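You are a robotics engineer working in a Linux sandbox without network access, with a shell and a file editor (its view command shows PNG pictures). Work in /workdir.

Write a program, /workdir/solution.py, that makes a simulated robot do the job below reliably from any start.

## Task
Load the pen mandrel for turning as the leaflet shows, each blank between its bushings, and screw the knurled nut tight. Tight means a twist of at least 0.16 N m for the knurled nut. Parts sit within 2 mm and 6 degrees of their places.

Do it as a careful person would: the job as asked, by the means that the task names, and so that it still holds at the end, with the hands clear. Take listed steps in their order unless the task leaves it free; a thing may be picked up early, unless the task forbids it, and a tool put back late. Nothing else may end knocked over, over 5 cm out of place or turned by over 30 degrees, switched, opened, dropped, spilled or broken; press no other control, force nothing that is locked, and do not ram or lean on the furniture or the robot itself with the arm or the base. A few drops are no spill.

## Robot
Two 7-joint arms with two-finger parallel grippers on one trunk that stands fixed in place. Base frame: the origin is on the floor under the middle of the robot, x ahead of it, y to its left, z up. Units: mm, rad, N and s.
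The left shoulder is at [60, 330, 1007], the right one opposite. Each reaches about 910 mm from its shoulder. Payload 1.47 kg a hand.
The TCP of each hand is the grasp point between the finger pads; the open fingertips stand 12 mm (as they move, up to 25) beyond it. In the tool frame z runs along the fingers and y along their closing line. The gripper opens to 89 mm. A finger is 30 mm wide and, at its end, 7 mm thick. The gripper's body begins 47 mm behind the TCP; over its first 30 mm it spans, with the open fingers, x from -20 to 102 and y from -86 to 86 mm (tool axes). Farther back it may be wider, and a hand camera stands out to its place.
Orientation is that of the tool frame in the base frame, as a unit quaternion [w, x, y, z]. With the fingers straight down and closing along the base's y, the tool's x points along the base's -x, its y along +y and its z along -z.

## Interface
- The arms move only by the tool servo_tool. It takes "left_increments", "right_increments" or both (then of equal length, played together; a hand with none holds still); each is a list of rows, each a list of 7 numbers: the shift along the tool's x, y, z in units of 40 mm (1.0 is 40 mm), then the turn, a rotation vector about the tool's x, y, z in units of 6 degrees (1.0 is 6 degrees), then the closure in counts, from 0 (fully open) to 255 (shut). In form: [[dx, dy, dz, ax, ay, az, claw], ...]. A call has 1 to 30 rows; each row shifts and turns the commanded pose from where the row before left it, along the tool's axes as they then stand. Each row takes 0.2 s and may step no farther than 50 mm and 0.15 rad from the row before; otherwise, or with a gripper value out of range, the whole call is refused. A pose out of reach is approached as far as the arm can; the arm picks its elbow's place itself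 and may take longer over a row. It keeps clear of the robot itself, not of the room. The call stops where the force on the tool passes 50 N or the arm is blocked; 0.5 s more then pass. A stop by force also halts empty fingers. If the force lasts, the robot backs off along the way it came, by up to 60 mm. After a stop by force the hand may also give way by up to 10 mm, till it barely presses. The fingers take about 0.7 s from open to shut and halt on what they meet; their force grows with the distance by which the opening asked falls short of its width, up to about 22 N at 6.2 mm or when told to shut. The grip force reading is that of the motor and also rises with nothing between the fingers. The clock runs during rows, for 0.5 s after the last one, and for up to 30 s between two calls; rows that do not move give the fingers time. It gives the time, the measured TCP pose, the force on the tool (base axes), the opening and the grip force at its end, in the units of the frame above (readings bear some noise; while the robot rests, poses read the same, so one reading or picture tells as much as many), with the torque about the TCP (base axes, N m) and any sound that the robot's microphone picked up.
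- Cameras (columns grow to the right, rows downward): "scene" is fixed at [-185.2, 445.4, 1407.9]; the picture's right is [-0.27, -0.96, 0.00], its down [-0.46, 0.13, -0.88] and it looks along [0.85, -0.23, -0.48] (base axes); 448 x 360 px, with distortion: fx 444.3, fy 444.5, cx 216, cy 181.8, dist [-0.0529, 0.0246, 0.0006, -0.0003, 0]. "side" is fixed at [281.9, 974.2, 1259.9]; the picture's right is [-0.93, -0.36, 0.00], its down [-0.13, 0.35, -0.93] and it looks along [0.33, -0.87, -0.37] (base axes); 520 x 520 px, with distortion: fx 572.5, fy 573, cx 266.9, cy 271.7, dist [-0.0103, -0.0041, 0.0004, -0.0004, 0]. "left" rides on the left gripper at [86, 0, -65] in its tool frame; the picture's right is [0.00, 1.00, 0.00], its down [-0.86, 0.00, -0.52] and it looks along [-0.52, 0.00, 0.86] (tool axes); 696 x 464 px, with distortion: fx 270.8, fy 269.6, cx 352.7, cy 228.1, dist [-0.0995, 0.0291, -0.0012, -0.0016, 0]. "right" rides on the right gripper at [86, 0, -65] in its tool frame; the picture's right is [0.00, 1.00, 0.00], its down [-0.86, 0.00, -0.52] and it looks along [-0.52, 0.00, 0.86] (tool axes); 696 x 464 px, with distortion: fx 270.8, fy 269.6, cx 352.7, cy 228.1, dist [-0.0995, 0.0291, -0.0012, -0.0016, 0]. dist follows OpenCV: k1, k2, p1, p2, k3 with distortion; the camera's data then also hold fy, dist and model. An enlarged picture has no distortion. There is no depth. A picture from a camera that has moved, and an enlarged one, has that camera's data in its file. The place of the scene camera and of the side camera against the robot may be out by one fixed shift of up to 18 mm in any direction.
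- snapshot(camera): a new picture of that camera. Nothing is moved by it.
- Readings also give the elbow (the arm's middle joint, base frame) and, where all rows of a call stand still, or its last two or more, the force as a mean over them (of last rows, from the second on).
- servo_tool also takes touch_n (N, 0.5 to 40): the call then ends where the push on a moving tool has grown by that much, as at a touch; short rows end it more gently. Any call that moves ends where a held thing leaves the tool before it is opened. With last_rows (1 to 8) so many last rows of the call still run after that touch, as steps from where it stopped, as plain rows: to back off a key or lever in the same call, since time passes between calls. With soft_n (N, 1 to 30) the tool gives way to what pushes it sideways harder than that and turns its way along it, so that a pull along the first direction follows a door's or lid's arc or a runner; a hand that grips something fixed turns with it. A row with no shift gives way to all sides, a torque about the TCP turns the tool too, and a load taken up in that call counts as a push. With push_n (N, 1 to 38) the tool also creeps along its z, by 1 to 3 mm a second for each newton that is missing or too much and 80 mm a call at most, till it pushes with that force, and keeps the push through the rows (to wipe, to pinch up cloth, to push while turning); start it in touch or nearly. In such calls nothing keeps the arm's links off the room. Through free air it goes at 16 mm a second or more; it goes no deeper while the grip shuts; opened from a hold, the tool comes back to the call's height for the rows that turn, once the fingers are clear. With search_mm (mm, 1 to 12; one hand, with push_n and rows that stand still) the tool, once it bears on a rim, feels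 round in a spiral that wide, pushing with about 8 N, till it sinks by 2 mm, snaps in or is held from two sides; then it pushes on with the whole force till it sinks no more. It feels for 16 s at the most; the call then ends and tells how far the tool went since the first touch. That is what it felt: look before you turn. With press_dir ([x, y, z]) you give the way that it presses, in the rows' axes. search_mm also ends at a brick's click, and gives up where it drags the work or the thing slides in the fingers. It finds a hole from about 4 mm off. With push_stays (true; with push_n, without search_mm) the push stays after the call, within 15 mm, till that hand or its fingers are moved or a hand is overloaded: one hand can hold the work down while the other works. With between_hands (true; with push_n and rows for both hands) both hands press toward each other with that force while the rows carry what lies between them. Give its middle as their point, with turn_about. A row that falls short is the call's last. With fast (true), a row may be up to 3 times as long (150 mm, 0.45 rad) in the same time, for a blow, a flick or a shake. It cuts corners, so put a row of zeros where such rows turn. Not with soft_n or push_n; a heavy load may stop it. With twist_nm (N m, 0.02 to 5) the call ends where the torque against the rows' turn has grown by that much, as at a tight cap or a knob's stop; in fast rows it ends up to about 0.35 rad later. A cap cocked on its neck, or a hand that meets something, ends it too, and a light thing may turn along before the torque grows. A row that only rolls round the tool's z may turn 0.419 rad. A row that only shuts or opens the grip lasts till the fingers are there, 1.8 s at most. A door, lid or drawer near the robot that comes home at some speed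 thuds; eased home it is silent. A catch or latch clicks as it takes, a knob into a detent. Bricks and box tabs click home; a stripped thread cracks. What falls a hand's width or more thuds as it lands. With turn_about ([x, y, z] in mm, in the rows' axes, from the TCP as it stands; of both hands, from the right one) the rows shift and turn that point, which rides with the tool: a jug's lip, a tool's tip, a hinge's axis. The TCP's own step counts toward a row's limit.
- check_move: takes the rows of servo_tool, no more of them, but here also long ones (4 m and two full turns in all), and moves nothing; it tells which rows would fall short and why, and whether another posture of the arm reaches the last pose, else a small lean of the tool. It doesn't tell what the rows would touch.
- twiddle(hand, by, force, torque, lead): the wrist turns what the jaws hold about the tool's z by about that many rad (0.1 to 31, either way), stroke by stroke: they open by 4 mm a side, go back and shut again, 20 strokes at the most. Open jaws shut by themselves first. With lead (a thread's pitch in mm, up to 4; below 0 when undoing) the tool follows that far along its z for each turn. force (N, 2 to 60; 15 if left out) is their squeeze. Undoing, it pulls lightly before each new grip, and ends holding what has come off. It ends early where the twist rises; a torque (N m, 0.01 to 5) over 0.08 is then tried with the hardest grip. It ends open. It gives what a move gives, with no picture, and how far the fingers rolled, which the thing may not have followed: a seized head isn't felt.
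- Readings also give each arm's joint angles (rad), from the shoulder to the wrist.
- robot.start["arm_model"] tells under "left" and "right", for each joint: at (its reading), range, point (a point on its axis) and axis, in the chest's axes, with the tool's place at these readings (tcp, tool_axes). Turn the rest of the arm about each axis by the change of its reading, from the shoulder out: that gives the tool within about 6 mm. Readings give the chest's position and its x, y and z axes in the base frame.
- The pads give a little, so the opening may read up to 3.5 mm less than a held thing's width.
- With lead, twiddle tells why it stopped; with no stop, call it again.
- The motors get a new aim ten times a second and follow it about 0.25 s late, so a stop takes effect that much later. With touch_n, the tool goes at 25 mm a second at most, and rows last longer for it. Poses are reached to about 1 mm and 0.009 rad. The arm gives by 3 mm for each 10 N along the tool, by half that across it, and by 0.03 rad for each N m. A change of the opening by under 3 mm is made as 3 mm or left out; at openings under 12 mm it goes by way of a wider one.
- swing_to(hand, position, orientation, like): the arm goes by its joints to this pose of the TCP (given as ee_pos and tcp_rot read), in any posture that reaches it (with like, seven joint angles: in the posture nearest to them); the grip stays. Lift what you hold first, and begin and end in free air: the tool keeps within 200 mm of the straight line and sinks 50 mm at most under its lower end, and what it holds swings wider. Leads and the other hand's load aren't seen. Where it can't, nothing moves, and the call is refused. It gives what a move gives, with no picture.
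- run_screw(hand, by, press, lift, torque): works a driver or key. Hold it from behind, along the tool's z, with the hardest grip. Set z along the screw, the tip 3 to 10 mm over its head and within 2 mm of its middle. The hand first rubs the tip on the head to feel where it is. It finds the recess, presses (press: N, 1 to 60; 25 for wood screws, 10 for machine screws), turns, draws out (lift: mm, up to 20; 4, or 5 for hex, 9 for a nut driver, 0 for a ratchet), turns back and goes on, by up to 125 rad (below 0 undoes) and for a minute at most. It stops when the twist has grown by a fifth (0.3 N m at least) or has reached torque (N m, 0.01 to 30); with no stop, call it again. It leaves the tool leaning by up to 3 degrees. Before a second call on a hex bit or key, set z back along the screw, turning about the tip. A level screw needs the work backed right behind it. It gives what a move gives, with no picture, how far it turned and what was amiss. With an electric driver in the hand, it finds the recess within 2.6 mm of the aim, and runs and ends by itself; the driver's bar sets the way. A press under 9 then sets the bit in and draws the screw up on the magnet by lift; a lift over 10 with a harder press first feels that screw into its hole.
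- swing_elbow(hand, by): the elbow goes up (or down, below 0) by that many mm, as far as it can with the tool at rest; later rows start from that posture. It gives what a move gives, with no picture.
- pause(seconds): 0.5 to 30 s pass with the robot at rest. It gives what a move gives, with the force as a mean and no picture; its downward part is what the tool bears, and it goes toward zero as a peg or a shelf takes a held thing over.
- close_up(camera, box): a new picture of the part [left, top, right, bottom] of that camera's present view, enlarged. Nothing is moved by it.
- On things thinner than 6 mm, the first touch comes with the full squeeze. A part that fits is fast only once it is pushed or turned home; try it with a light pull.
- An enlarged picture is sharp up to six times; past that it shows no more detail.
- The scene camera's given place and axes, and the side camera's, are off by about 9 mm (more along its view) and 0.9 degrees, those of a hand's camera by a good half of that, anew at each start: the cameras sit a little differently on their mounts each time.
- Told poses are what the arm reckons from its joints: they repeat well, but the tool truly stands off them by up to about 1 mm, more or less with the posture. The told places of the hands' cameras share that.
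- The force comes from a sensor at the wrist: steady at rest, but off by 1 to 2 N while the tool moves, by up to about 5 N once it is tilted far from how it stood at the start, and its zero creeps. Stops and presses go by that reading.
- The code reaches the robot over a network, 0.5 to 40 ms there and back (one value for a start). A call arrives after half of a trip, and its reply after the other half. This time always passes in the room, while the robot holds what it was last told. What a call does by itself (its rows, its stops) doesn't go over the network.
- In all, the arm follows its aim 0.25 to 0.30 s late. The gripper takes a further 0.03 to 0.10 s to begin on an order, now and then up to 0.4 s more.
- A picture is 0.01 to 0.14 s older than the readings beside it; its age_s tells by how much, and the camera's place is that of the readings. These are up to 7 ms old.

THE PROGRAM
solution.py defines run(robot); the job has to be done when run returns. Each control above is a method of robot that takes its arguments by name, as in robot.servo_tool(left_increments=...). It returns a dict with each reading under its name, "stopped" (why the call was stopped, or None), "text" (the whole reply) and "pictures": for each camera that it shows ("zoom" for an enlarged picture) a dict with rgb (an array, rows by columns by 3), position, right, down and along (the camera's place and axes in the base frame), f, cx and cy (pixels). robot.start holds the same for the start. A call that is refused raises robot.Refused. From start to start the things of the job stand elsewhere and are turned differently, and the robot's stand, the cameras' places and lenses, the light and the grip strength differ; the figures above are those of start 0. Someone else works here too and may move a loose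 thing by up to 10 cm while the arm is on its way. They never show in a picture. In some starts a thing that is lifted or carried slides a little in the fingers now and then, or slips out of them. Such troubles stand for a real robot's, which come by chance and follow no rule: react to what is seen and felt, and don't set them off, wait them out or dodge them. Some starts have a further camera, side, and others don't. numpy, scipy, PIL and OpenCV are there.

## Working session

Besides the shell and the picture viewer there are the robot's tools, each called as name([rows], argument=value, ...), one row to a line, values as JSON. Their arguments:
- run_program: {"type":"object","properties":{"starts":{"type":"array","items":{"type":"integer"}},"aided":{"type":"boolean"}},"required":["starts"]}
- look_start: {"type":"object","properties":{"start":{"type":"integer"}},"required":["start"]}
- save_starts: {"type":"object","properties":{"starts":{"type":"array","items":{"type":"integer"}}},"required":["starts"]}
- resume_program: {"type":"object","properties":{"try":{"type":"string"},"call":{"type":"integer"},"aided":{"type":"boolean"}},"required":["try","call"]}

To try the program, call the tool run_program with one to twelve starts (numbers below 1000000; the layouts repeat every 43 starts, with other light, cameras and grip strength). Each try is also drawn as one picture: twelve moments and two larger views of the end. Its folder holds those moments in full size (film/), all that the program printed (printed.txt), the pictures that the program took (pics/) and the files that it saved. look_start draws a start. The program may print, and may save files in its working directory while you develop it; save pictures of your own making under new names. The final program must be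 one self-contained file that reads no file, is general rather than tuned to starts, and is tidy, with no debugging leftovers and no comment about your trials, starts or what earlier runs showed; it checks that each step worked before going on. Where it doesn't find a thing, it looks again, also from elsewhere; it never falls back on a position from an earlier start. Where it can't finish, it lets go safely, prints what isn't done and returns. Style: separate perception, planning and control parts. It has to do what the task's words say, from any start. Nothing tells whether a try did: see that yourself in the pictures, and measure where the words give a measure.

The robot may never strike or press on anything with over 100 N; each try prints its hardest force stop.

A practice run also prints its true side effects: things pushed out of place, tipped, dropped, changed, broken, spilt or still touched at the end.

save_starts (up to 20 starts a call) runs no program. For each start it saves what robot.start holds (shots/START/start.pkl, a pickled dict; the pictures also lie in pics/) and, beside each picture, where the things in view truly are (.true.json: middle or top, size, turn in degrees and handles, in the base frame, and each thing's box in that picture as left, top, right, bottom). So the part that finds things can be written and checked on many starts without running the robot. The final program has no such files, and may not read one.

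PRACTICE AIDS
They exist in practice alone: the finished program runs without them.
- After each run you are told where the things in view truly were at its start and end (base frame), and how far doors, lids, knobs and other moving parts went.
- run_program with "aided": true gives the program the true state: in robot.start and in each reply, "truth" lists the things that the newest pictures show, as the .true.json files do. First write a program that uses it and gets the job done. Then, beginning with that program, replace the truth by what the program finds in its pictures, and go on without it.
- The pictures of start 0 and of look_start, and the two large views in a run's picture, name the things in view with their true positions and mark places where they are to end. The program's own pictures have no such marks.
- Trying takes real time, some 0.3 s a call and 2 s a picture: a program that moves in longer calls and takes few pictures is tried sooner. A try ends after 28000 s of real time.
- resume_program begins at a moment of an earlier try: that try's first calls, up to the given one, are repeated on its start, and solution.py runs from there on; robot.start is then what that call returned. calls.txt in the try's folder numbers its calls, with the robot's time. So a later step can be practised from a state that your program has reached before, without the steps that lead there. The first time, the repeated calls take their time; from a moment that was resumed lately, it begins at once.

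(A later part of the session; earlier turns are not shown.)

```bash
cd /workdir && cat src/42_grips.py src/44_planner.py
```

```text
# ======================================================================================
# Planning: clearances and grips
# ======================================================================================

LEAST_CLEARANCE = 1.2
GOOD_CLEARANCE = 5.0
RELEASE_PLAY = 8.0      # how much wider than a part the fingers open to let go of it


@lru_cache(maxsize=None)
def hand_spheres(opening):
    """The hand as groups of points in the tool frame, each with the room that it needs; the pads come first."""
    pads, backs = finger_boxes(opening)[0::4], [box for k, box in enumerate(finger_boxes(opening)) if k % 4]
    groups = [(pads, 3.5, 0.0), (backs, 5.0, 0.5), (CAMERA_BOXES, 5.0, 2.0)]
    return [(np.vstack([box.surface(step) for box in boxes]), room) for boxes, step, room in groups] + [(body_points(), 3.5)]


@lru_cache(maxsize=None)
def finger_points(opening):
    """A few points on the pads and the plates behind them."""
    boxes = finger_boxes(opening)
    return np.vstack([box.surface(7.5) for box in boxes[0::4] + boxes[1::4]])


def clearance(points, radii, solids):
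    """The least gap between the spheres and the solids, counted up to twice a good one."""
    middle, least = points.mean(0), 2 * GOOD_CLEARANCE
    size = np.linalg.norm(points - middle, axis=1).max() + np.max(radii)
    for solid in solids:
        if solid.distance(middle) - size < least:
            least = min(least, float((solid.distance(points) - radii).min()))
    return least


def room_at(places, points, solids):
    """The gap between the solids and the points, shifted to each of the places; zero where it is too small."""
    room = np.full(len(places), 2 * GOOD_CLEARANCE)
    for some in (points[::11], points):
        for solid in solids:
            left = room > LEAST_CLEARANCE
            room[left] = np.minimum(room[left], solid.distance(some + places[left, None]).min(1))
    return np.where(room > LEAST_CLEARANCE, room, 0)


def hand_clearance(pose, opening, solids):
    return min(clearance(pose.to_world(points), room, solids) for points, room in hand_spheres(round(opening)))


def arm_spheres(chain, joints):
    """Middles and radii of spheres that fill out the wrist and the forearm."""
    points, axes, tool = chain.forward(joints)
    flange = tool.to_world(np.linspace([0, 0, -185], [0, 0, -265], 4))
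    to_elbow = axes[4] * np.sign(axes[4] @ (points[3] - points[5]))
    wrist = points[5] + grid([0, 45, 90], [-32, 0, 32]) @ [to_elbow, axes[5]]
    forearm = points[5] + np.arange(135, 360, 45)[:, None] * to_elbow
    return np.vstack([flange, (flange[1] + points[5]) / 2, wrist, forearm, points[3]]), np.repeat([45, 48, 62, 70], [5, 9, 5, 1])


def arm_clearance(chain, path, solids):
    """The least gap between the arm and the solids, over the sets of joint angles."""
    middles, radii = zip(*(arm_spheres(chain, joints) for joints in path))
    return float(min((solid.distance(np.vstack(middles)) - np.concatenate(radii)).min() for solid in solids))


@dataclass(frozen=True)
class Grip:
    """How the fingers hold an upright band of that width and length: their tilt, and how far
    ahead of its axis and above its lower end their corner stands."""
    width: float
    length: float
    tilt: float
    ahead: float
    up: float

    @cached_property
    def tool(self):
        """The tool's pose in a frame at the band's middle, with the camera's side toward x."""
        R = facing(0, self.tilt)
        return Pose([self.ahead, 0, self.up - self.length / 2] - R @ [-FINGER_HALF_WIDTH, 0, fingertip_reach(self.width)], R)

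    @cached_property
    def contact(self):
        """The length of band that lies between the pads even if the aim is a little off."""
        ahead, up = np.array([[-1.5], [1.5]]) - self.ahead, np.arange(0.25, self.length, 0.5) - self.up
        across, behind = ahead * np.cos(self.tilt) + up * np.sin(self.tilt), up * np.cos(self.tilt) - ahead * np.sin(self.tilt)
        return 0.5 * ((0 < across) & (across < 2 * FINGER_HALF_WIDTH) & (0 < behind) & (behind < 38)).sum(1).min()

    @cached_property
    def cost(self):
        wanted, foot = (18.0, 16.0) if self.length > 30 else (min(9.0, self.length - 2.5), 2.5)
        off_centre = abs(self.ahead + FINGER_HALF_WIDTH) if self.tilt < deg(10) else 0.0
        return 0.8 * max(0.0, wanted - self.contact) + 0.1 * abs(self.up - foot) + 0.02 * abs(self.ahead) + 0.1 * off_centre


@lru_cache(maxsize=None)
def grips(width, length, tilt):
    """The sound grips at that tilt, best first."""
    ups = np.arange(-4.0, 40.0, 4.0) if length > 30 else np.r_[-24:0:2.0, 0.5:8:1.0, 9:20:2.0]
    every = (Grip(width, length, tilt, ahead, up) for ahead, up in grid(np.arange(-28.5, 13.0, 1.5), ups))
    return sorted((grip for grip in every if grip.contact >= (12 if length > 30 else 5)), key=lambda grip: grip.cost)


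@dataclass
class Handle:
    """A stretch of a part that the fingers can close on: its frame has x toward the camera's side."""
    part: Part
    frame: Pose
    width: float
    length: float
    loose: bool = False     # the part may turn as the fingers close


def handles(part, spin_step=deg(15)):
    """The ways to close on the part across its band."""
    kind, found = part.kind, []
    middle = part.pose @ Pose(kind.level(np.mean(kind.band)) * UP)
    for frame, held in ((middle, part), (middle @ FLIP, Part(kind, part.pose @ FLIP) if kind.reversible else part)):
        if kind.square:
            spins = deg([0, 90, 180, 270])
        elif abs(part.axis[2]) > 0.87:
            spins = np.arange(0, 2 * np.pi, spin_step)
        else:
            spins = azimuth_of(frame.R[2]) + np.pi + deg([0, -15, 15, 180, 165, 195])
        found += [Handle(held, frame @ yawed([0, 0, 0], spin), 2 * kind.radius, kind.band[1] - kind.band[0]) for spin in spins]
    return found


def end_handles(part):
    """The ways to close on the two ends of a lying part."""
    kind, across = part.kind, unit(np.cross(part.axis, UP) + 1e-9)
    face = 2 * min(kind.barrels[0][0], kind.barrels[-1][0])
    return [Handle(part, Pose(part.pose.p, np.stack([side * across, side * part.axis, np.cross(across, part.axis)], 1)), kind.length, face)
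            for side in (-1, 1) if abs(part.axis[2]) < 0.6]



def loose_handles(part):
    """The ways to close on the part from any side."""
    kind, found = part.kind, []
    for spin, roll in deg(grid(range(0, 360, 20), [0, -25, 25])):
        frame = Pose(part.pose.p, rotation(spin * UP) @ rotation(roll * EX))
        half = max(kind.extent(side * frame.R[:, 1] @ part.pose.R) for side in (-1, 1))
        found.append(Handle(part, frame, 2 * round(half), min(2 * kind.radius, kind.length), loose=True))
    return found

# ======================================================================================
# Planning: taking a part and bringing it somewhere
# ======================================================================================

@dataclass
class Hold:
    """A part between the fingers: its pose in the tool frame, and its width there."""
    kind: Kind
    pose: Pose
    width: float
    loose: bool = False     # the pose and the width are only roughly known

    def tool_for(self, part_pose):
        return part_pose @ self.pose.inverse()


def squared(hold):
    """The held part's axes when it is upright and turned so that the fingers close along y, if they can."""
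    closing, along = hold.pose.R[1], hold.pose.R[2]
    return rotation((np.pi / 2 - azimuth_of(closing) if abs(closing[2]) < 0.7 else -azimuth_of(-along)) * UP)


@dataclass
class Stance:
    """A tool pose at a part, and the way down to it from above."""
    hold: Hold
    tool: Pose
    opening: float
    cost: float
    drop: float = 0.0           # how far the part is still to go when let go here
    way: list = None            # poses from the height of travel to one straight over the tool pose
    joints: np.ndarray = None   # those of the first of them

    @property
    def part_pose(self):
        return self.tool @ self.hold.pose

    def over(self, point, height, back=0.0):
        """The tool pose shifted till the part's lower end is that high over the point and that far toward the hand."""
        lower_end = self.part_pose.to_world([0, 0, -self.hold.kind.length / 2])
        return self.tool.shifted(point + height * UP - back * heading(hand_azimuth(self.tool)) - lower_end)


@dataclass
class Transfer:
    taking: Stance
    placing: Stance
    threads: bool   # onto the rod, not to a better place on the bench

    @property
    def cost(self):
        return self.taking.cost + self.placing.cost


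class Planner:
    """Finds how to take a part and where to bring it, for one arm and the scene as it is known."""
    THREADING_TILTS = tuple(deg([45, 50, 56, 62, 70, 80, 90]))
    OTHER_TILTS = tuple(deg([-25, -12, 0, 12, 25, 35, 45, 56, 62, 70, 80, 90, 105, 120, 135]))
    PLAYS = (16.0, 11.0, 7.0, 5.0)                 # how much wider than a part the fingers may open to take it
    SLIDES = (0, 3, 6, 10, 15, 20, 30, 45, 60)     # heights over its seat from which a part may be let slide
    DROPS = (0, 1.5, 3, 5)                         # the same over the bench
    LIFTS = ((20, 35, 55), (80, 110))              # heights by which a part may be lifted to cross the bench: good, fair
    STRAINED = 11.0                                # the cost above which a part is first brought to a better place

    def __init__(self, chain, scene):
        self.chain, self.scene, self.failures = chain, scene, []

    def travel_height(self, kind=None):
        return self.scene.tip[2] + (120 if kind and kind.square else 95)

    def posture(self, pose):
        """Joint angles for a pose high over the bench that keep the arm off the room; None if there are none."""
        joints = self.chain.solve(pose)
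        return joints if joints is not None and arm_clearance(self.chain, [joints], self.scene.solids()) > 5 else None

    def awkwardness(self, tool):
        return 0.6 * abs(wrap(hand_azimuth(tool) - self.chain.outward(tool.p)))

    def ways_down(self, stance):
        """Straight down; off the rod also with the fingers first swung away from the robot, which brings the wrist nearer."""
        tool, outward = stance.tool, self.chain.outward(stance.tool.p)
        high = tool.at_height(self.travel_height(stance.hold.kind))
        yield [high]
        if high.p[2] - tool.p[2] > 180 and flat_distance(stance.part_pose.p, self.scene.tip) > 20:
            for swing, lift in ((20, 120), (35, 85), (50, 85)):
                yield [high.nudged(np.r_[0, 0, 0, -deg(swing) * heading(outward + np.pi / 2)]), tool.shifted(lift * UP)]

    def reach(self, stance, solids):
        """Adds the way down to the stance, and its cost; False if the arm cannot follow any."""
        postures = self.chain.solutions(stance.tool)
        if not postures or any(hand_clearance(stance.tool.shifted(lift * UP), stance.opening, solids) < 0 for lift in (20, 45, 75, 110)):
            return False
        for (detours, way), joints in product(enumerate(self.ways_down(stance)), postures):
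            path = self.chain.track(along([stance.tool, *way[::-1]], 30.0), joints)
            if path is None:
                continue
            travel, room = np.abs(np.diff(path, axis=0)).sum(0), arm_clearance(self.chain, path[::2], solids)
            if travel.max() < 1.6 and room > 3 and all(hand_clearance(pose, stance.opening, solids) > 8 for pose in along(way, 50.0) if detours):
                stance.way, stance.joints = way, path[-1]
                stance.cost += 2.0 * max(0.0, travel.max() - 1.0) + 2.0 * max(0.0, 0.7 - path[:, 3].min()) + 0.2 * max(0.0, 20 - room) + 0.5 * detours
                return True
        return False

    def cheapest(self, stances, solids):
        """Of the stances, the cheapest that the arm can reach; None if there is none."""
        best = None
        for stance in sorted(stances, key=lambda stance: stance.cost):
            if best and stance.cost >= best.cost:
                break
            if self.reach(stance, solids) and not (best and best.cost <= stance.cost):
                best = stance
        return best

    # ---- taking

    def takings(self, handle, tilt, solids):
        """Stances in which the hand fits round the handle at that tilt."""
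        near = [solid for solid in solids if solid.distance(handle.frame.p) < 45 + handle.width / 2]
        options, stances = grips(handle.width, handle.length, tilt), []
        R = handle.frame.R @ options[0].tool.R
        places, costs = handle.frame.to_world([grip.tool.p for grip in options]), np.array([grip.cost for grip in options])
        for play in self.PLAYS:
            opening = handle.width + play
            fingers = np.vstack([finger_points(opening), finger_points(handle.length if handle.loose else handle.width)]) @ R.T
            for count in (8, len(options)):
                room = room_at(places[:count], fingers, near)
                fitting = np.where(room > 0, costs[:count] + 1.5 * np.maximum(0, 2.4 - room), np.inf)
                if fitting.min() < costs[min(count, len(costs) - 1)] + 0.3:
                    break
            for _ in range(3):
                best = fitting.argmin()
                if np.isinf(fitting[best]):
                    break
                tool = Pose(places[best], R)
                room = hand_clearance(tool.shifted(2.5 * UP), opening, solids)
                if room > LEAST_CLEARANCE:
                    cost = fitting[best] + 0.25 * (16 - play) + 1.2 * max(0, GOOD_CLEARANCE - room) + self.awkwardness(tool) + self.ill_repute(tool)
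                    hold = Hold(handle.part.kind, tool.inverse() @ handle.part.pose, handle.width, handle.loose)
                    stances.append(Stance(hold, tool, opening, cost + handle.loose * 0.2 * (handle.width - handle.length)))
                    if room > GOOD_CLEARANCE - 1:
                        return stances
                    break
                fitting[np.linalg.norm(places[:count] - places[best], axis=1) < 6] = np.inf
        return stances

    def ill_repute(self, tool):
        """The cost of being much like a tool pose in which taking a part has failed."""
        return sum(6.0 for other in self.failures if np.linalg.norm(other.p - tool.p) < 30 and turn_between(other.R, tool.R) < deg(25))

    def best_pair(self, part, part_handles, tilts, placing):
        """The cheapest (taking, placing) stances that share a hold; None if there are none."""
        solids, ways, goals, best = self.scene.solids(without=part), [], {}, (np.inf, None)
        for handle in part_handles:
            for tilt in tilts:
                options = grips(handle.width, handle.length, tilt)
                tool = handle.frame @ options[0].tool
                if tool.R[2, 2] < -0.4 and abs(tool.R[2, 1]) < 0.5 and tool.R[2, 0] > -0.62:
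                    ways.append((options[0].cost + self.awkwardness(tool), handle, tilt))
        for bound, handle, tilt in sorted(ways, key=lambda way: way[0]):
            if bound >= best[0]:
                break
            for taking in self.takings(handle, tilt, solids):
                if taking.cost >= best[0]:
                    continue
                key = tuple(np.round(np.r_[taking.hold.pose.p, taking.hold.pose.R[:, 2]], 2))
                if key not in goals:
                    goals[key] = placing(taking.hold, solids)
                goal = goals[key]
                if goal and taking.cost + goal.cost < best[0] and self.reach(taking, solids) and taking.cost + goal.cost < best[0]:
                    best = (taking.cost + goal.cost, (taking, goal))
        return best[1]

    # ---- placing

    def lowered(self, hold, target, drops, solids, room=LEAST_CLEARANCE):
        """The lowest stance, of those `drops` over the target, in which the hand has room to let go; None if there is none."""
        tool, opening = hold.tool_for(target), hold.width + RELEASE_PLAY
        if tool.R[2, 2] > 0.1 or tool.R[2, 0] < -0.65 or self.awkwardness(tool) > 0.6 * deg(155):
            return None
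        for drop in drops:
            lifted = tool.shifted(drop * UP)
            if all(hand_clearance(lifted, gap, solids) > room for gap in (opening, hold.width)):
                return Stance(hold, lifted, opening, self.awkwardness(tool), drop)
        return None

    def seating(self, hold, spin, solids, room=LEAST_CLEARANCE):
        """The stance in which to let go of the held part on the rod, turned by `spin`; None if there is no room."""
        kind, goal = hold.kind, self.scene.goal()
        depth = self.scene.tip[2] - (goal.p[2] - kind.length / 2)
        slides = [slide for slide in self.SLIDES if slide <= (10 if kind.square else max(0, depth - 7))]
        stance = self.lowered(hold, goal @ yawed([0, 0, 0], spin), slides, solids, room)
        if stance:
            stance.cost += 0.08 * stance.drop + 2.0 * kind.square * max(0, stance.drop - 3)
        return stance

    def seatings(self, hold, solids):
        """The stances, all round the rod, in which the hand has room to let go of the held part."""
        stances = [self.seating(hold, spin, solids) for spin in deg(np.arange(0, 360, 90 if hold.kind.square else 30))]
        return [stance for stance in stances if stance and self.awkwardness(stance.tool) < 0.6 * deg(125)]

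    def threading(self, hold, solids):
        """The best stance in which to let go of the held part on the rod; None if there is none."""
        return self.cheapest(self.seatings(hold, solids), solids)

    def turning(self, nut):
        """The stance from straight above, with the pads over the whole knurl, in which the wrist turns the nut."""
        width, middle = 2 * NUT.radius, nut.pose.to_world(NUT.level(NUT.band[0] - 1.5) * UP)
        tool = Pose(middle + fingertip_reach(width) * UP, facing(self.chain.outward(middle), 0))
        stance = Stance(Hold(NUT, tool.inverse() @ nut.pose, width), tool, width + 20, 0.0)
        return stance if self.reach(stance, self.scene.solids()) else None

    def regripping(self, part):
        """A stance in which to take hold of a part that is caught on the rod; None if there is none."""
        pair = self.best_pair(part, handles(part), self.THREADING_TILTS, self.threading)
        return pair and pair[0]

    def roomy_places(self, solids, count=3):
        """Places on the bare bench, well within reach, with the most room round them."""
        places = self.scene.bare
        room = np.min([solid.distance(places + 10 * UP) for solid in solids[1:]], axis=0)
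        distance = np.hypot(*(places - self.chain.shoulder)[:, :2].T)
        merit, found = np.minimum(room, 90) - 0.25 * np.abs(distance - 570) - 1000 * (room < 35), []
        while len(found) < count and merit.max() > -500:
            found.append(places[merit.argmax()])
            merit[np.linalg.norm(places - found[-1], axis=1) < 80] = -np.inf
        return found

    def setting_down(self, hold, solids, attitudes, drops):
        """The best stance in which to leave the held part on the bench with one of these sets of axes,
        turned about the vertical at will; None if there is none."""
        kind = hold.kind
        for place in self.roomy_places(solids):
            stances = []
            for R, yaw in product(attitudes, np.arange(0, 2 * np.pi, deg(30))):
                part = Part(kind, kind.rested(place, self.scene.bench, rotation(yaw * UP) @ R))
                stance = self.lowered(hold, part.pose, drops, solids)
                if stance:
                    next_turn = abs(wrap(azimuth_of(part.axis) - self.chain.outward(place))) * np.sin(part.lean)
                    stance.cost += 0.8 * stance.drop + 0.8 * next_turn * (not kind.reversible) + 8 * abs(wrap(part.lean, np.pi / 2))
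                    stances.append(stance)
            best = self.cheapest(stances, solids)
            if best or not stances:
                return best
        return None

    def standing(self, hold, solids):
        return self.setting_down(hold, solids, [squared(hold)], self.DROPS)

    def laying(self, hold, solids):
        """A round part may be let go a little short of lying flat."""
        leans = deg([90] if hold.kind.square else [90, 105])
        attitudes = [rotation(lean * EY) @ rotation(turn * UP) @ squared(hold) for lean, turn in grid(leans, [0, np.pi])]
        return self.setting_down(hold, solids, attitudes, self.DROPS)

    def dumping(self, hold, solids, R=None):
        """Anyhow: with these axes of the part, or else with the fingers pointing down."""
        return self.setting_down(hold, solids, [facing(0, deg(20)) @ hold.pose.R if R is None else R], range(0, 40, 3))

    def transfer(self, part):
        """Onto the rod if that can be done in one go, else a step toward it; None if the part cannot be taken."""
        def plan(part_handles, placing, threads=False):
            pair = self.best_pair(part, part_handles, self.THREADING_TILTS if threads else self.OTHER_TILTS, placing)
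            return pair and Transfer(*pair, threads)

        direct = plan(handles(part), self.threading, threads=True)
        if direct and direct.cost < self.STRAINED:
            return direct
        for part_handles, placing in ((handles(part), self.standing), (handles(part) + end_handles(part), self.laying)):
            detour = plan(part_handles, placing)
            if detour and not (direct and direct.cost < detour.cost + 4):
                return detour
        return direct or plan(loose_handles(part), partial(self.dumping, R=part.pose.R))

    # ---- carrying

    def routes(self, start, placing, threads):
        """Ways from the pose to over the stance: across the bench, and for the rod up beside it and over its end."""
        if not threads:
            yield [start, placing.tool.at_height(max(start.p[2], placing.tool.p[2] + 40))]
            return
        over = placing.over(self.scene.tip, 40, placing.hold.kind.radius + 14)
        for back, R in ((60, over.R), (130, over.R), (150, start.R)):
            top = placing.over(self.scene.tip, 40, back)
            yield [start, Pose([*top.p[:2], start.p[2]], R), top, over]

    def low_routes(self, hold, tool, joints, transfer):
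        """Clear routes for the held part from the tool pose, the low ones first, each with the stance that it leads to."""
        scene, solids = self.scene, self.scene.solids()
        placings = self.seatings(hold, solids) if transfer.threads else [transfer.placing]
        placings.sort(key=lambda stance: stance.cost + 0.5 * turn_between(stance.tool.R, tool.R))
        obstacles = solids + [scene.column()]
        for lifts, placing in product(self.LIFTS, placings):
            if not (placing.way or self.reach(placing, solids)) or placing.cost > transfer.placing.cost + 3:
                continue
            for alike in zip(*(self.routes(tool.shifted(lift * UP), placing, transfer.threads) for lift in lifts)):
                route = next((route for route in alike if self.has_room(hold, route[:3], obstacles)), None)
                if route and self.is_smooth([tool, *route, *placing.way[::-1]], joints, solids):
                    yield route, placing

    @staticmethod
    def has_room(hold, route, solids):
        """Whether the hand and its part keep well clear of the solids all along the route."""
        body = hold.pose.to_world(Box(Pose([0, 0, 0]), hold.kind.solid().half).surface(5.0))
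        return all(min(clearance(pose.to_world(body), 0.0, solids), hand_clearance(pose, hold.width, solids)) > 8
                   for pose in along(route, 12.0))

    def is_smooth(self, route, joints, solids):
        """Whether the arm, from these joint angles, gets along the route well clear of the solids and with no quick turn of a joint."""
        path = self.chain.track(along(route, 25.0), joints)
        return path is not None and np.abs(np.diff(path, axis=0)).max() < 0.35 and arm_clearance(self.chain, path[2:], solids) > 20
```

```bash
cd /workdir && cat src/50_control.py src/52_observer.py
```

```text
# ======================================================================================
# Control
# ======================================================================================

def quaternion_matrix(q):
    w, vector = q[0], np.array(q[1:], float)
    size = np.linalg.norm(vector)
    return rotation(vector / max(size, 1e-9) * 2 * np.arctan2(size, w))


def matrix_quaternion(R):
    vector = rotation_vector(R)
    angle = np.linalg.norm(vector)
    return [float(np.cos(angle / 2)), *(vector / max(angle, 1e-9) * np.sin(angle / 2)).tolist()]


class Arm:
    """One arm with its gripper and camera."""
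    ROW_SHIFT, ROW_TURN = 40.0, deg(6)     # the units of servo_tool's rows

    def __init__(self, robot, side):
        self.robot, self.side = robot, side
        self.chain = Chain(robot.start["arm_model"][side], robot.start["chest position"], robot.start["chest axes"])
        self.lens = {key: value for key, value in robot.start["pictures"][side].items() if key != "rgb"}
        self.size = np.array(np.shape(robot.start["pictures"][side]["rgb"])[1::-1])
        self.mount = np.zeros(6)
        self.claw = 0
        self.read(robot.start)
        self.aim = self.pose

    def read(self, reply):
        def value(name):
            return np.array(reply[f"{self.side}_{name}"], float)
        self.reply = reply
        self.pose = Pose(value("ee_pos"), quaternion_matrix(value("tcp_rot")))
        self.joints, self.opening = value("joint angles"), float(value("opening"))
        self.force = value("mean force" if f"{self.side}_mean force" in reply else "ft_force")
        self.torque = value("torque")

    def call(self, control, **arguments):
        """A control other than servo_tool that may move this arm."""
        self.read(getattr(self.robot, control)(hand=self.side, **arguments))
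        self.aim = self.pose
        return self.reply

    # ---- motion

    def rows(self, waypoints, step, turn):
        rows, last = [], self.aim
        for pose in waypoints:
            shift, spin = pose.p - last.p, rotation_vector(last.R.T @ pose.R)
            count = int(max(1, np.ceil(np.linalg.norm(shift) / step), np.ceil(np.linalg.norm(spin) / turn)))
            for k in range(count):
                axes = last.R @ rotation(spin * k / count)
                rows.append([*(axes.T @ shift / count / self.ROW_SHIFT).tolist(), *(spin / count / self.ROW_TURN).tolist(), self.claw])
            last = pose
        return rows

    def play(self, rows, **options):
        """Runs the rows; True if none was stopped or fell short."""
        for first in range(0, len(rows), 30):
            self.read(self.robot.servo_tool(**{f"{self.side}_increments": rows[first:first + 30]}, **options))
            if self.reply["stopped"] or any("out of reach" in key for key in self.reply):
                return False
        return True

    def move(self, *waypoints, step=40.0, turn=0.13, **options):
        """Straight through the waypoints; True if the last was reached without a stop."""
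        still = [] if options else [[0.0] * 6 + [self.claw]]
        arrived = self.play(self.rows(waypoints, step, turn) + still, **options)
        self.aim = waypoints[-1] if arrived else self.pose
        return arrived

    def can_follow(self, *waypoints):
        reply = self.robot.check_move(**{f"{self.side}_increments": self.rows(waypoints, 200.0, 0.8)})
        return not any("fall short" in key for key in reply)

    def swing(self, pose, joints, splits=0):
        """By the joints to a pose in free air, if need be half the way at a time; True if the arm got there."""
        try:
            self.call("swing_to", position=pose.p.tolist(), orientation=matrix_quaternion(pose.R), like=joints.tolist())
            return not self.reply["stopped"] and np.linalg.norm(self.pose.p - pose.p) < 10
        except self.robot.Refused:
            if np.linalg.norm(self.pose.p - pose.p) < 80 and np.abs(self.joints - joints).max() < 0.7:
                return self.move(pose)
        halfway = (self.joints + joints) / 2
        via = Pose((self.pose.p + pose.p) / 2, self.chain.forward(halfway)[2].R)
        halfway = self.chain.solve(via, halfway) if splits else None
        return halfway is not None and self.swing(via, halfway, splits - 1) and self.swing(pose, joints, splits - 1)

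    def travel(self, pose, joints=None):
        """To a pose high in free air with the elbow up, if need be by way of a relaxed posture; True if the arm got there."""
        joints = self.chain.solve(pose) if joints is None else joints
        if joints is None:
            return False
        arrived = self.swing(pose, joints, 3)
        for anchor in ((self.pose.p + pose.p) / 2, pose.p, self.chain.shoulder + EX):
            way = self.chain.outward(anchor)
            via = Pose(self.chain.shoulder + 480 * heading(way) + 130 * UP, facing(way, deg(15)))
            relaxed = None if arrived else self.chain.solve(via)
            if relaxed is not None:
                arrived = self.swing(via, relaxed, 2) and self.swing(pose, joints, 3)
        if arrived:
            self.raise_elbow(joints)
        return arrived

    def raise_elbow(self, joints):
        """To where it would be with these joint angles, if it has sunk below that."""
        sag = 0 if joints is None else self.chain.forward(joints)[0][3, 2] - self.chain.forward(self.joints)[0][3, 2]
        if sag > 15:
            self.call("swing_elbow", by=float(sag))

    def park(self):
        """Out of the way, in front of its own shoulder."""
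        return self.travel(Pose(self.chain.shoulder + [250, 0, 165], facing(0, 0)))

    def settle(self, target, tolerance=0.35):
        """To the target in free air, correcting sideways misses."""
        for _ in range(4):
            if not self.move(target.shifted(3 * UP), target):
                return False
            miss = self.pose.p - target.p
            if np.hypot(miss[0], miss[1]) < tolerance:
                break
            self.aim = Pose(self.pose.p, self.pose.R if np.linalg.norm(miss) > 1.5 else self.aim.R)
        return True

    def feel_down(self, push):
        """Presses straight down, feeling round for a hole where it meets a rim."""
        self.play([[0.0] * 6 + [self.claw]] * 2, push_n=push, search_mm=3, press_dir=(self.pose.R.T @ -UP).tolist())
        self.aim = Pose(self.pose.p, self.aim.R)

    def set_opening(self, opening):
        self.claw = int(np.clip(round(255 * (1 - opening / FULL_OPENING)), 0, 255))
        self.play([[0.0] * 6 + [self.claw]] * 2)

    # ---- pictures

    def blinds(self):
        return [Box(self.pose @ box.pose, box.half + 1.5) for box in finger_boxes(self.opening)]

    def snapshot(self):
        return Picture(self.robot.snapshot(camera=self.side)["pictures"][self.side])

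    def enlarge(self, middle, zoom):
        half = self.size / zoom / 2
        middle = np.clip(middle, half, self.size - half)
        reply = self.robot.close_up(camera=self.side, box=[*(middle - half).tolist(), *(middle + half).tolist()])
        return Picture(reply["pictures"]["zoom"], self.mount, self.blinds())

    def close_up(self, point, zoom):
        """An enlarged picture about a point, as near to its middle as the camera's view allows."""
        camera = self.pose @ CAMERA_IN_TOOL
        view = dict(self.lens, rgb=np.zeros((1, 1, 3)), position=camera.p, **dict(zip(("right", "down", "along"), camera.R.T)))
        return self.enlarge(Picture(view, self.mount).project(point), zoom)

    def look_at(self, point, size):
        """A close-up that just takes in a thing of that size."""
        distance = np.linalg.norm((self.pose @ CAMERA_IN_TOOL).p - point)
        return self.close_up(point, np.clip(self.size[1] / self.lens["f"] * distance / size, 1.2, 6.0))

    def mosaic(self):
        """Four enlarged pictures that together show what lies ahead of the fingers."""
        return [self.enlarge(self.size * share, 2.5) for share in grid([0.31, 0.69], [0.2, 0.56])]


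class Observer:
    """Carries the hand's camera about, high over the bench, to learn what is where."""
    # (azimuth, tilt, slant) in degrees of the views that fix the mandrel and the camera's mounting
    MANDREL_VIEWS = ((0, 20, -5), (60, 40, 5), (0, 50, 8), (-60, 40, 5), (-60, 0, -10), (60, 0, -10))
    # stations in the mandrel's frame: each further survey takes the next set
    STATIONS = (((190, -40), (0, -40), (-190, -40)),
                ((240, -10), (90, -90), (-90, 10), (-260, -70)),
                ((230, -100), (80, 20), (-100, -100), (-330, -10)))

    def __init__(self, arm):
        self.arm, self.surveys, self.finder = arm, 0, None
        self.unconfirmed = {}   # the survey's score for each part that has not been looked at since

    def look_round(self):
        """Wide pictures of all that lies before the arm."""
        arm, pictures = self.arm, []
        for azimuth in deg([-30, 0, 30]):
            if arm.travel(Pose(arm.chain.shoulder + 400 * heading(azimuth) + 150 * UP, facing(azimuth, deg(45)))):
                pictures.append(arm.snapshot())
        arm.park()
        return pictures

    def measure_mandrel(self, guess):
        """Its pose, with y pointing away from the robot; None if it is not there."""
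        arm, outward, sightings = self.arm, self.arm.chain.outward(guess.p), []
        for azimuth, tilt, slant in deg(self.MANDREL_VIEWS):
            if arm.travel(viewpoint(guess.p, 400, outward + azimuth, tilt, slant)):
                picture = arm.close_up(guess.p + 50 * UP, 3)
                pose = fit_mandrel(picture, guess, 16 if sightings else 26)
                if pose:
                    sightings.append((picture, pose))
                    guess = yawed(pose.p, pose.yaw)
        if len(sightings) < 4:
            return None
        mandrel, arm.mount = calibrate(sightings, self.finger_anchors(guess))
        return yawed(mandrel.p, mandrel.yaw + np.pi * (mandrel.R[:, 1] @ heading(outward) < 0))

    def finger_anchors(self, mandrel):
        """Where the fingertips are and where they show, seen against the bench."""
        arm = self.arm
        arm.travel(viewpoint(mandrel.p, 400, arm.chain.outward(mandrel.p), deg(45), deg(8)))
        arm.set_opening(50)
        picture, fingers, tool = Picture(arm.close_up(arm.pose.to_world([0, 0, 8]), 2.2).shot), Fingers(arm.opening), arm.pose
        arm.set_opening(FULL_OPENING)
        seen, score = fit_fingers(picture, fingers, tool)
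        return [(picture, tool.to_world(fingers.landmarks), seen.to_world(fingers.landmarks))] if score > 0.6 else []

    def stand(self, planner, poses):
        """To the first of the poses that the arm can take; False if there is none."""
        for pose in poses:
            joints = planner.posture(pose)
            if joints is not None and self.arm.travel(pose, joints):
                return True
        return False

    def survey(self, planner):
        """Finds the fixtures and the parts that are not yet on the rod."""
        arm, scene, views = self.arm, planner.scene, []
        rear = azimuth_of(scene.mandrel.R[:, 1])
        arm.set_opening(FULL_OPENING)
        for u, v in self.STATIONS[self.surveys % len(self.STATIONS)]:
            spot = scene.mandrel.to_world([u, v, 0])
            aside = wrap(arm.chain.outward(spot) - rear)
            if self.stand(planner, (viewpoint(spot, 395, rear + share * aside, deg(24), slant)
                                    for share, slant in ((0, 0), (0.5, 0), (1, 0), (1, 0.2)))):
                views.append(arm.mosaic())
        self.surveys += 1
        if not views:
            raise Trouble("the bench could not be looked over")
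        survey = Survey(views, scene)
        found = find_fixtures(survey)
        scene.fixtures = found + [old for old in scene.fixtures if all(old.model is not new.model for new in found)]
        scene.bare, self.finder = survey.bare_places(), PartFinder(survey)
        sightings = self.finder.find_all(STACK[scene.loaded:])
        scene.parts = [sighting.part for sighting in sightings]
        self.unconfirmed = {sighting.part: sighting.score for sighting in sightings}

    def confirm(self, planner, part):
        """Whether the part is there; one that was unclear or does not stand upright is inspected first."""
        score = self.unconfirmed.pop(part, None)
        if score is None or (score > PartFinder.SURE and part.lean < deg(5)):
            return True
        return self.inspect(planner, part) or score > PartFinder.SURE

    def inspect(self, planner, part):
        """Looks at a part from several sides; True if it is made out, its pose then brought up to date."""
        arm, place, pictures = self.arm, part.pose.p, []
        outward = arm.chain.outward(place)
        arm.set_opening(FULL_OPENING)
        for aside, slant in deg(((-60, 25), (0, 5), (60, 25))):
            if self.stand(planner, (viewpoint(place, 390 / np.cos(slant + more), outward + share * aside, slant + more + deg(25), slant + more)
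                                    for share, more in ((1, 0), (0.6, 0.15), (0.3, 0.3)))):
                pictures.append(arm.look_at(place, part.kind.diagonal + 50))
                pictures[-1].blinds = [*pictures[-1].blinds, *planner.scene.rod_blinds()]
        others = [other.solid() for other in planner.scene.parts if other is not part]
        sighting = self.finder.identify(part.kind, [place], lambda _: pictures, others, enough=0.6)
        if sighting.score > PartFinder.LIKELY:
            part.pose = sighting.part.pose
        return sighting.score > PartFinder.LIKELY

    def next_on_rod(self, planner):
        """How far over its seat the next part of the stack sits; None if it is not on the rod."""
        arm, scene = self.arm, planner.scene
        kind, outward = STACK[scene.loaded], arm.chain.outward(scene.tip)
        for aside in deg([0, 25]):
            if self.stand(planner, [viewpoint(scene.tip, 300, outward + aside, deg(62), deg(50))]):
                height, score = on_rod(scene, arm.look_at(scene.seat(scene.loaded).p + 5 * UP, kind.diagonal + 40))
                if score > 0.41:
                    return height
        return None
```

```bash
cd /workdir && cat src/54_handler.py src/60_job.py
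```

```text
class Handler:
    """Takes parts, and puts them on the bench or the rod. Each visit begins and ends at the height of travel."""
    TORQUE = 0.24   # N m, half as much again as the nut needs
    EMPTY = 5.0     # an opening less than any part leaves

    def __init__(self, arm, planner):
        self.arm, self.planner, self.scene = arm, planner, planner.scene
        self.hold, self.tip = None, planner.scene.tip
        self.way_out = []   # poses that lead from where the hand is back to the height of travel

    @property
    def held_pose(self):
        return self.arm.pose @ self.hold.pose

    def check_hold(self):
        if self.hold and self.arm.opening < self.EMPTY:
            name, self.hold = self.hold.kind.name, None
            raise Trouble(f"the {name} slipped out of the fingers")

    def go(self, *waypoints, **options):
        """A move that is not meant to meet anything."""
        arrived = self.arm.move(*waypoints, **options)
        self.check_hold()
        if not arrived:
            raise Trouble(f"the hand was held up: {self.arm.reply['stopped'] or 'out of reach'}")

    def touch_down(self, depth, force, step=2.0):
        """Straight down by that much at most; True if something was touched."""
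        arrived = self.arm.move(self.arm.aim.shifted(-depth * UP), step=step, touch_n=force)
        self.check_hold()
        return not arrived

    def descend(self, stance):
        """Through free air to the top of the stance's way, and down it."""
        arrived = self.arm.travel(stance.way[0], stance.joints)
        self.check_hold()
        if not arrived:
            self.planner.failures.append(stance.tool)
            raise Trouble("the arm found no way there")
        self.way_out = stance.way[::-1]
        if stance.way[1:]:
            self.go(*stance.way[1:], step=30)

    def rise(self):
        """Straight up as far as the arm can, and along the way out to the height of travel."""
        arm = self.arm
        way, self.way_out = [pose.at_height(max(pose.p[2], arm.aim.p[2])) for pose in self.way_out], []
        upward = [arm.aim.at_height(pose.p[2]) for pose in way[:1]]
        for waypoints in (upward + way, upward + way, way):
            if not waypoints or arm.move(*waypoints, step=30):
                break

    @contextmanager
    def visit(self, stance):
        """Down to over the stance, and back up afterwards, whatever has happened."""
        try:
            self.descend(stance)
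            yield
        finally:
            self.rise()

    def let_go(self, opening):
        self.hold = None
        self.arm.set_opening(opening)

    def look_at_hold(self, also=None):
        """Measures how the part now sits between the fingers, in a picture that takes in the point `also`."""
        arm, kind, expected = self.arm, self.hold.kind, self.held_pose
        middle = expected.p if also is None else (expected.p + also) / 2
        picture = arm.look_at(middle, kind.diagonal + 24 + (0 if also is None else kind.radius + 14))
        self.hold = replace(self.hold, pose=arm.pose.inverse() @ between_fingers(kind, expected, arm.pose, picture))
        return picture

    # ---- the bench

    def shift(self, part, transfer):
        """Carries the transfer out; False if the part rests otherwise than was thought, and nothing was done."""
        self.arm.set_opening(transfer.taking.opening)
        with self.visit(transfer.taking):
            if not self.take(part, transfer.taking):
                return False
            put = self.thread if transfer.threads else self.set_down
            put(self.carry(transfer))
        return True

    def take(self, part, stance):
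        """Looks at the part, brings its pose up to date and closes on it; False if the stance does not suit that pose."""
        kind, planned = part.kind, Part(part.kind, stance.part_pose)
        self.go(stance.tool.shifted((kind.length + 25) * UP))
        picture = self.arm.look_at(planned.pose.p, kind.diagonal + 30)
        seen = resting(planned, picture, 6)
        other_way = Sighting(None, 0.0) if kind.reversible else resting(overturned(planned), picture, 6)
        if max(seen.score, other_way.score) < 0.2:
            raise Trouble(f"the {kind.name} is no longer where it was")
        if other_way.score > 1.15 * seen.score:
            part.pose = other_way.part.pose
            return False
        part.pose = seen.part.pose
        tool = stance.hold.tool_for(part.pose)
        if np.linalg.norm(tool.p - stance.tool.p) > 4 or turn_between(tool.R, stance.tool.R) > deg(8):
            return False
        self.grasp(part, Stance(stance.hold, tool, stance.opening, stance.cost))
        self.scene.parts.remove(part)
        return True

    def grasp(self, part, stance):
        arm, width, over = self.arm, stance.hold.width, part.kind.length + 5
        arm.settle(stance.tool.shifted(over * UP))
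        if self.touch_down(over, 4, step=5):
            if arm.pose.p[2] > stance.tool.p[2] + 4.5:
                self.planner.failures.append(stance.tool)
                raise Trouble(f"the fingers met something on their way to the {part.kind.name}")
            arm.move(arm.aim.shifted(UP))
        arm.set_opening(width + 4)
        arm.set_opening(0)
        if not (self.EMPTY if stance.hold.loose else width - 3.5) < arm.opening < width + 2:
            self.planner.failures.append(stance.tool)
            arm.set_opening(max(stance.opening, arm.opening + 5))
            raise Trouble(f"the fingers did not close on the {part.kind.name}")
        self.hold = replace(stance.hold, pose=arm.pose.inverse() @ part.pose)

    def carry(self, transfer):
        """Brings the held part over its new place, low where there is room so that it has not far to fall;
        gives the stance in which to let go of it."""
        arm, routes = self.arm, self.planner.low_routes(self.hold, self.arm.aim, self.arm.joints, transfer)
        routes = ((route, placing) for route, placing in routes if arm.can_follow(*route, placing.tool, *placing.way[::-1]))
        route, placing = next(routes, (None, transfer.placing))
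        self.go(arm.aim.shifted(20 * UP), step=5)
        if route is None:
            self.rise()
            self.check_hold()
            self.descend(placing)
        else:
            start, end, *climb = route
            self.way_out = [end.shifted(70 * UP), *climb, *placing.way[::-1]]
            self.go(start, start, end, end, *climb, step=30)
            self.way_out = placing.way[::-1]
            arm.raise_elbow(arm.chain.solve(arm.pose, arm.joints))
        return placing

    def set_down(self, stance):
        """Leaves the held part on the bench."""
        kind, target = self.hold.kind, stance.part_pose
        self.go(stance.tool.shifted(40 * UP))
        if not self.hold.loose:
            self.look_at_hold()
        tool = self.hold.tool_for(target)
        self.go(tool.shifted(35 * UP), tool.shifted(12 * UP), step=15)
        self.touch_down(20 + stance.drop, 3)
        self.let_go(stance.opening)
        self.scene.parts.append(Part(kind, kind.rested(target.p, self.scene.bench, toppled(target.R))))

    # ---- the rod

    def line_up(self, stance):
        """Brings the part upright just over the rod, by sight; gives the stance for the hold as it now is."""
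        scene, kind, seating = self.scene, self.hold.kind, self.planner.seating
        spin, solids = stance.part_pose.yaw - scene.mandrel.yaw, scene.solids()
        for _ in range(3):
            self.go(stance.over(self.tip, 10, kind.radius + 14))
            tip, score = find_tip(self.look_at_hold(also=self.tip), scene.mandrel, 4.0)
            self.tip = tip if score > 0.5 else self.tip
            stance = seating(self.hold, spin, solids) or seating(self.hold, spin, solids, room=0.0)
            if stance is None:
                raise Trouble(f"the {kind.name} has slid too far in the fingers")
            if turn_between(stance.tool.R, self.arm.pose.R) < deg(3):
                break
        self.go(stance.over(self.tip, 12))
        self.arm.settle(stance.over(self.tip, 4))
        self.check_hold()
        return stance

    def over_goal(self):
        return self.held_pose.p[2] - self.scene.goal().p[2]

    def feel_down(self):
        self.arm.feel_down(6)
        self.check_hold()

    def enter(self):
        """Down onto the rod's end; True if the rod has gone into the bore."""
        if self.touch_down(13, 4):
            self.feel_down()
        lower_end = self.held_pose.to_world([0, 0, -self.hold.kind.length / 2])
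        if self.hold.kind is NUT:
            return flat_distance(lower_end, self.tip) < 2.5 and -6 < lower_end[2] - self.tip[2] < 7
        return lower_end[2] < self.tip[2] - 6

    def thread(self, stance):
        """Slips the held part over the rod, down to its seat, and lets go; the nut is left on the rod's end."""
        for _ in range(3):
            stance = self.line_up(stance)
            if self.enter():
                break
            self.go(self.arm.aim.shifted(15 * UP), step=10)
        else:
            raise Trouble(f"the {self.hold.kind.name} does not go onto the rod")
        if self.hold.kind is not NUT:
            self.slide_down(stance.drop)
        self.let_go(stance.opening)

    def slide_down(self, drop):
        """Along the rod till the part is `drop` over its seat, or home."""
        arm, free = self.arm, self.over_goal() - (drop or 12)
        if free > 2:
            arm.move(arm.aim.shifted(-free * UP), step=15, soft_n=3)
            arm.aim = Pose(arm.pose.p, arm.aim.R)
            self.check_hold()
        if not drop and self.over_goal() > 1:
            self.touch_down(self.over_goal() + 4, 5)
            if self.over_goal() > 2:
                self.feel_down()

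    def reseat(self, part, stance):
        """Takes hold of a part that is caught on the rod, and works it home."""
        self.arm.set_opening(stance.opening)
        with self.visit(stance):
            self.go(stance.tool.shifted((part.kind.length + 15) * UP))
            self.grasp(part, stance)
            self.feel_down()
            self.let_go(stance.opening)

    def tighten(self, stance):
        """Turns the nut down till the twist has risen to the torque twice running."""
        arm, stops = self.arm, 0
        tool = stance.tool.shifted((self.tip - self.scene.tip))
        arm.set_opening(stance.opening)
        with self.visit(stance):
            arm.settle(tool.shifted(25 * UP))
            if self.touch_down(25, 4, step=5):
                raise Trouble("the fingers met something on their way to the nut")
            for _ in range(8):
                stopped = arm.call("twiddle", by=20, lead=Mandrel.PITCH, torque=self.TORQUE)["stopped"] or ""
                stops = stops + 1 if "torque asked" in stopped else 0
                if stops == 2 or "hold nothing" in stopped:
                    break
            arm.set_opening(stance.opening)
        if stops < 2:
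            raise Trouble("the nut does not come tight")


# ======================================================================================
# The job
# ======================================================================================

class Job:
    SETBACKS = 8    # how often it may go wrong with one part before the job is given up
    CAUGHT = 3.2    # a part that shows this much higher than those below it did is not home

    def __init__(self, robot):
        self.robot = robot
        self.arms = [Arm(robot, side) for side in ("left", "right")]
        self.observer = self.handler = self.planner = self.scene = None
        self.heights = [0.0]    # how far over their seats the collar and the loaded parts showed

    def park(self, first, second):
        """Parks the first arm; if the second is in its way, that one too."""
        if not first.park():
            second.park()
            first.park()

    def mandrel_guesses(self):
        """Where the mandrel may be: by the first pictures, then by each hand's look round."""
        yield from spot_mandrel([Picture(shot) for shot in self.robot.start["pictures"].values()])
        for arm, idle in (self.arms, self.arms[::-1]):
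            self.park(idle, arm)
            yield from spot_mandrel(Observer(arm).look_round())

    def set_out(self):
        """Finds the mandrel, and picks the arm that is nearer to it."""
        for guess in self.mandrel_guesses():
            arm, idle = sorted(self.arms, key=lambda arm: flat_distance(arm.chain.shoulder, guess.p))
            self.park(idle, arm)
            self.observer = Observer(arm)
            mandrel = self.observer.measure_mandrel(guess)
            if mandrel:
                self.scene = Scene(mandrel)
                self.planner = Planner(arm.chain, self.scene)
                self.handler = Handler(arm, self.planner)
                return
        raise Trouble("the mandrel was not found")

    def load(self):
        """Loads part after part; after a setback it first takes stock."""
        setbacks = 0
        while self.scene.loaded < len(STACK):
            try:
                if not (setbacks or self.scene.parts):
                    self.observer.survey(self.planner)
                if not (setbacks and self.take_stock()):
                    self.fetch()
                self.finish()
                self.scene.loaded, setbacks = self.scene.loaded + 1, 0
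            except Trouble:
                setbacks += 1
                if setbacks > self.SETBACKS:
                    raise

    def take_stock(self):
        """Empties the hand and looks again; True if the next part turns out to be on the rod."""
        self.empty_hand()
        if self.observer.next_on_rod(self.planner) is not None:
            return True
        self.observer.survey(self.planner)
        return False

    def empty_hand(self):
        hold = self.handler and self.handler.hold
        if hold:
            solids = self.scene.solids()
            stance = self.planner.standing(hold, solids) or self.planner.dumping(hold, solids)
            if stance is None:
                raise Trouble(f"there is no room to put the {hold.kind.name} down")
            with self.handler.visit(stance):
                self.handler.set_down(stance)

    def next_transfer(self):
        """The part to take next and the plan for it; of two alike, the one nearer to the rod."""
        kind = STACK[self.scene.loaded]
        parts = [part for part in self.scene.parts if part.kind is kind]
        for part in sorted(parts, key=lambda part: flat_distance(part.pose.p, self.scene.tip)):
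            if not self.observer.confirm(self.planner, part):
                self.scene.parts.remove(part)
                continue
            transfer = self.planner.transfer(part)
            if transfer:
                return part, transfer
        raise Trouble(f"the {kind.name} cannot be {'taken where it lies' if parts else 'found'}")

    def fetch(self):
        """Brings the next part onto the rod, if need be by way of better places on the bench."""
        for _ in range(8):
            part, transfer = self.next_transfer()
            if self.handler.shift(part, transfer):
                if transfer.threads:
                    return
                self.observer.unconfirmed[self.scene.parts[-1]] = 1.0
        raise Trouble(f"the {STACK[self.scene.loaded].name} cannot be got into a good hold")

    def on_rod(self):
        """The next part as it shows on the rod, and how far it is from home."""
        scene, kind, height = self.scene, STACK[self.scene.loaded], self.observer.next_on_rod(self.planner)
        if height is None:
            raise Trouble(f"the {kind.name} is not on the rod")
        gap = height - np.median(self.heights)
        self.heights += [height] * int(gap < self.CAUGHT)
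        return Part(kind, scene.seat(scene.loaded).shifted(gap * UP)), gap

    def finish(self):
        """Sees to it that the part on the rod is home, and the nut tight."""
        part, gap = self.on_rod()
        if part.kind is NUT or gap >= self.CAUGHT:
            stance = (self.planner.turning if part.kind is NUT else self.planner.regripping)(part)
            if stance is None:
                raise Trouble(f"the {part.kind.name} cannot be reached on the rod")
            if part.kind is NUT:
                self.handler.tighten(stance)
            else:
                self.handler.reseat(part, stance)
            if self.on_rod()[1] > self.CAUGHT + 1:
                raise Trouble(f"the {part.kind.name} does not go home")

    def report(self, reason):
        left = STACK[self.scene.loaded if self.scene else 0:]
        print(f"Not done: {reason}. Still to be fitted: {', '.join(kind.name for kind in left)}.")

    def retire(self):
        """Leaves nothing in the hand, and both hands clear of the work."""
        for step in [self.empty_hand] + [arm.park for arm in self.arms]:
            try:
                step()
            except (Trouble, self.robot.Refused) as trouble:
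                print(f"Not cleared away: {trouble}.")


def run(robot):
    job = Job(robot)
    try:
        job.set_out()
        job.load()
        print("The mandrel is loaded and its nut is tight.")
    except (Trouble, robot.Refused) as trouble:
        job.report(trouble)
    job.retire()
```

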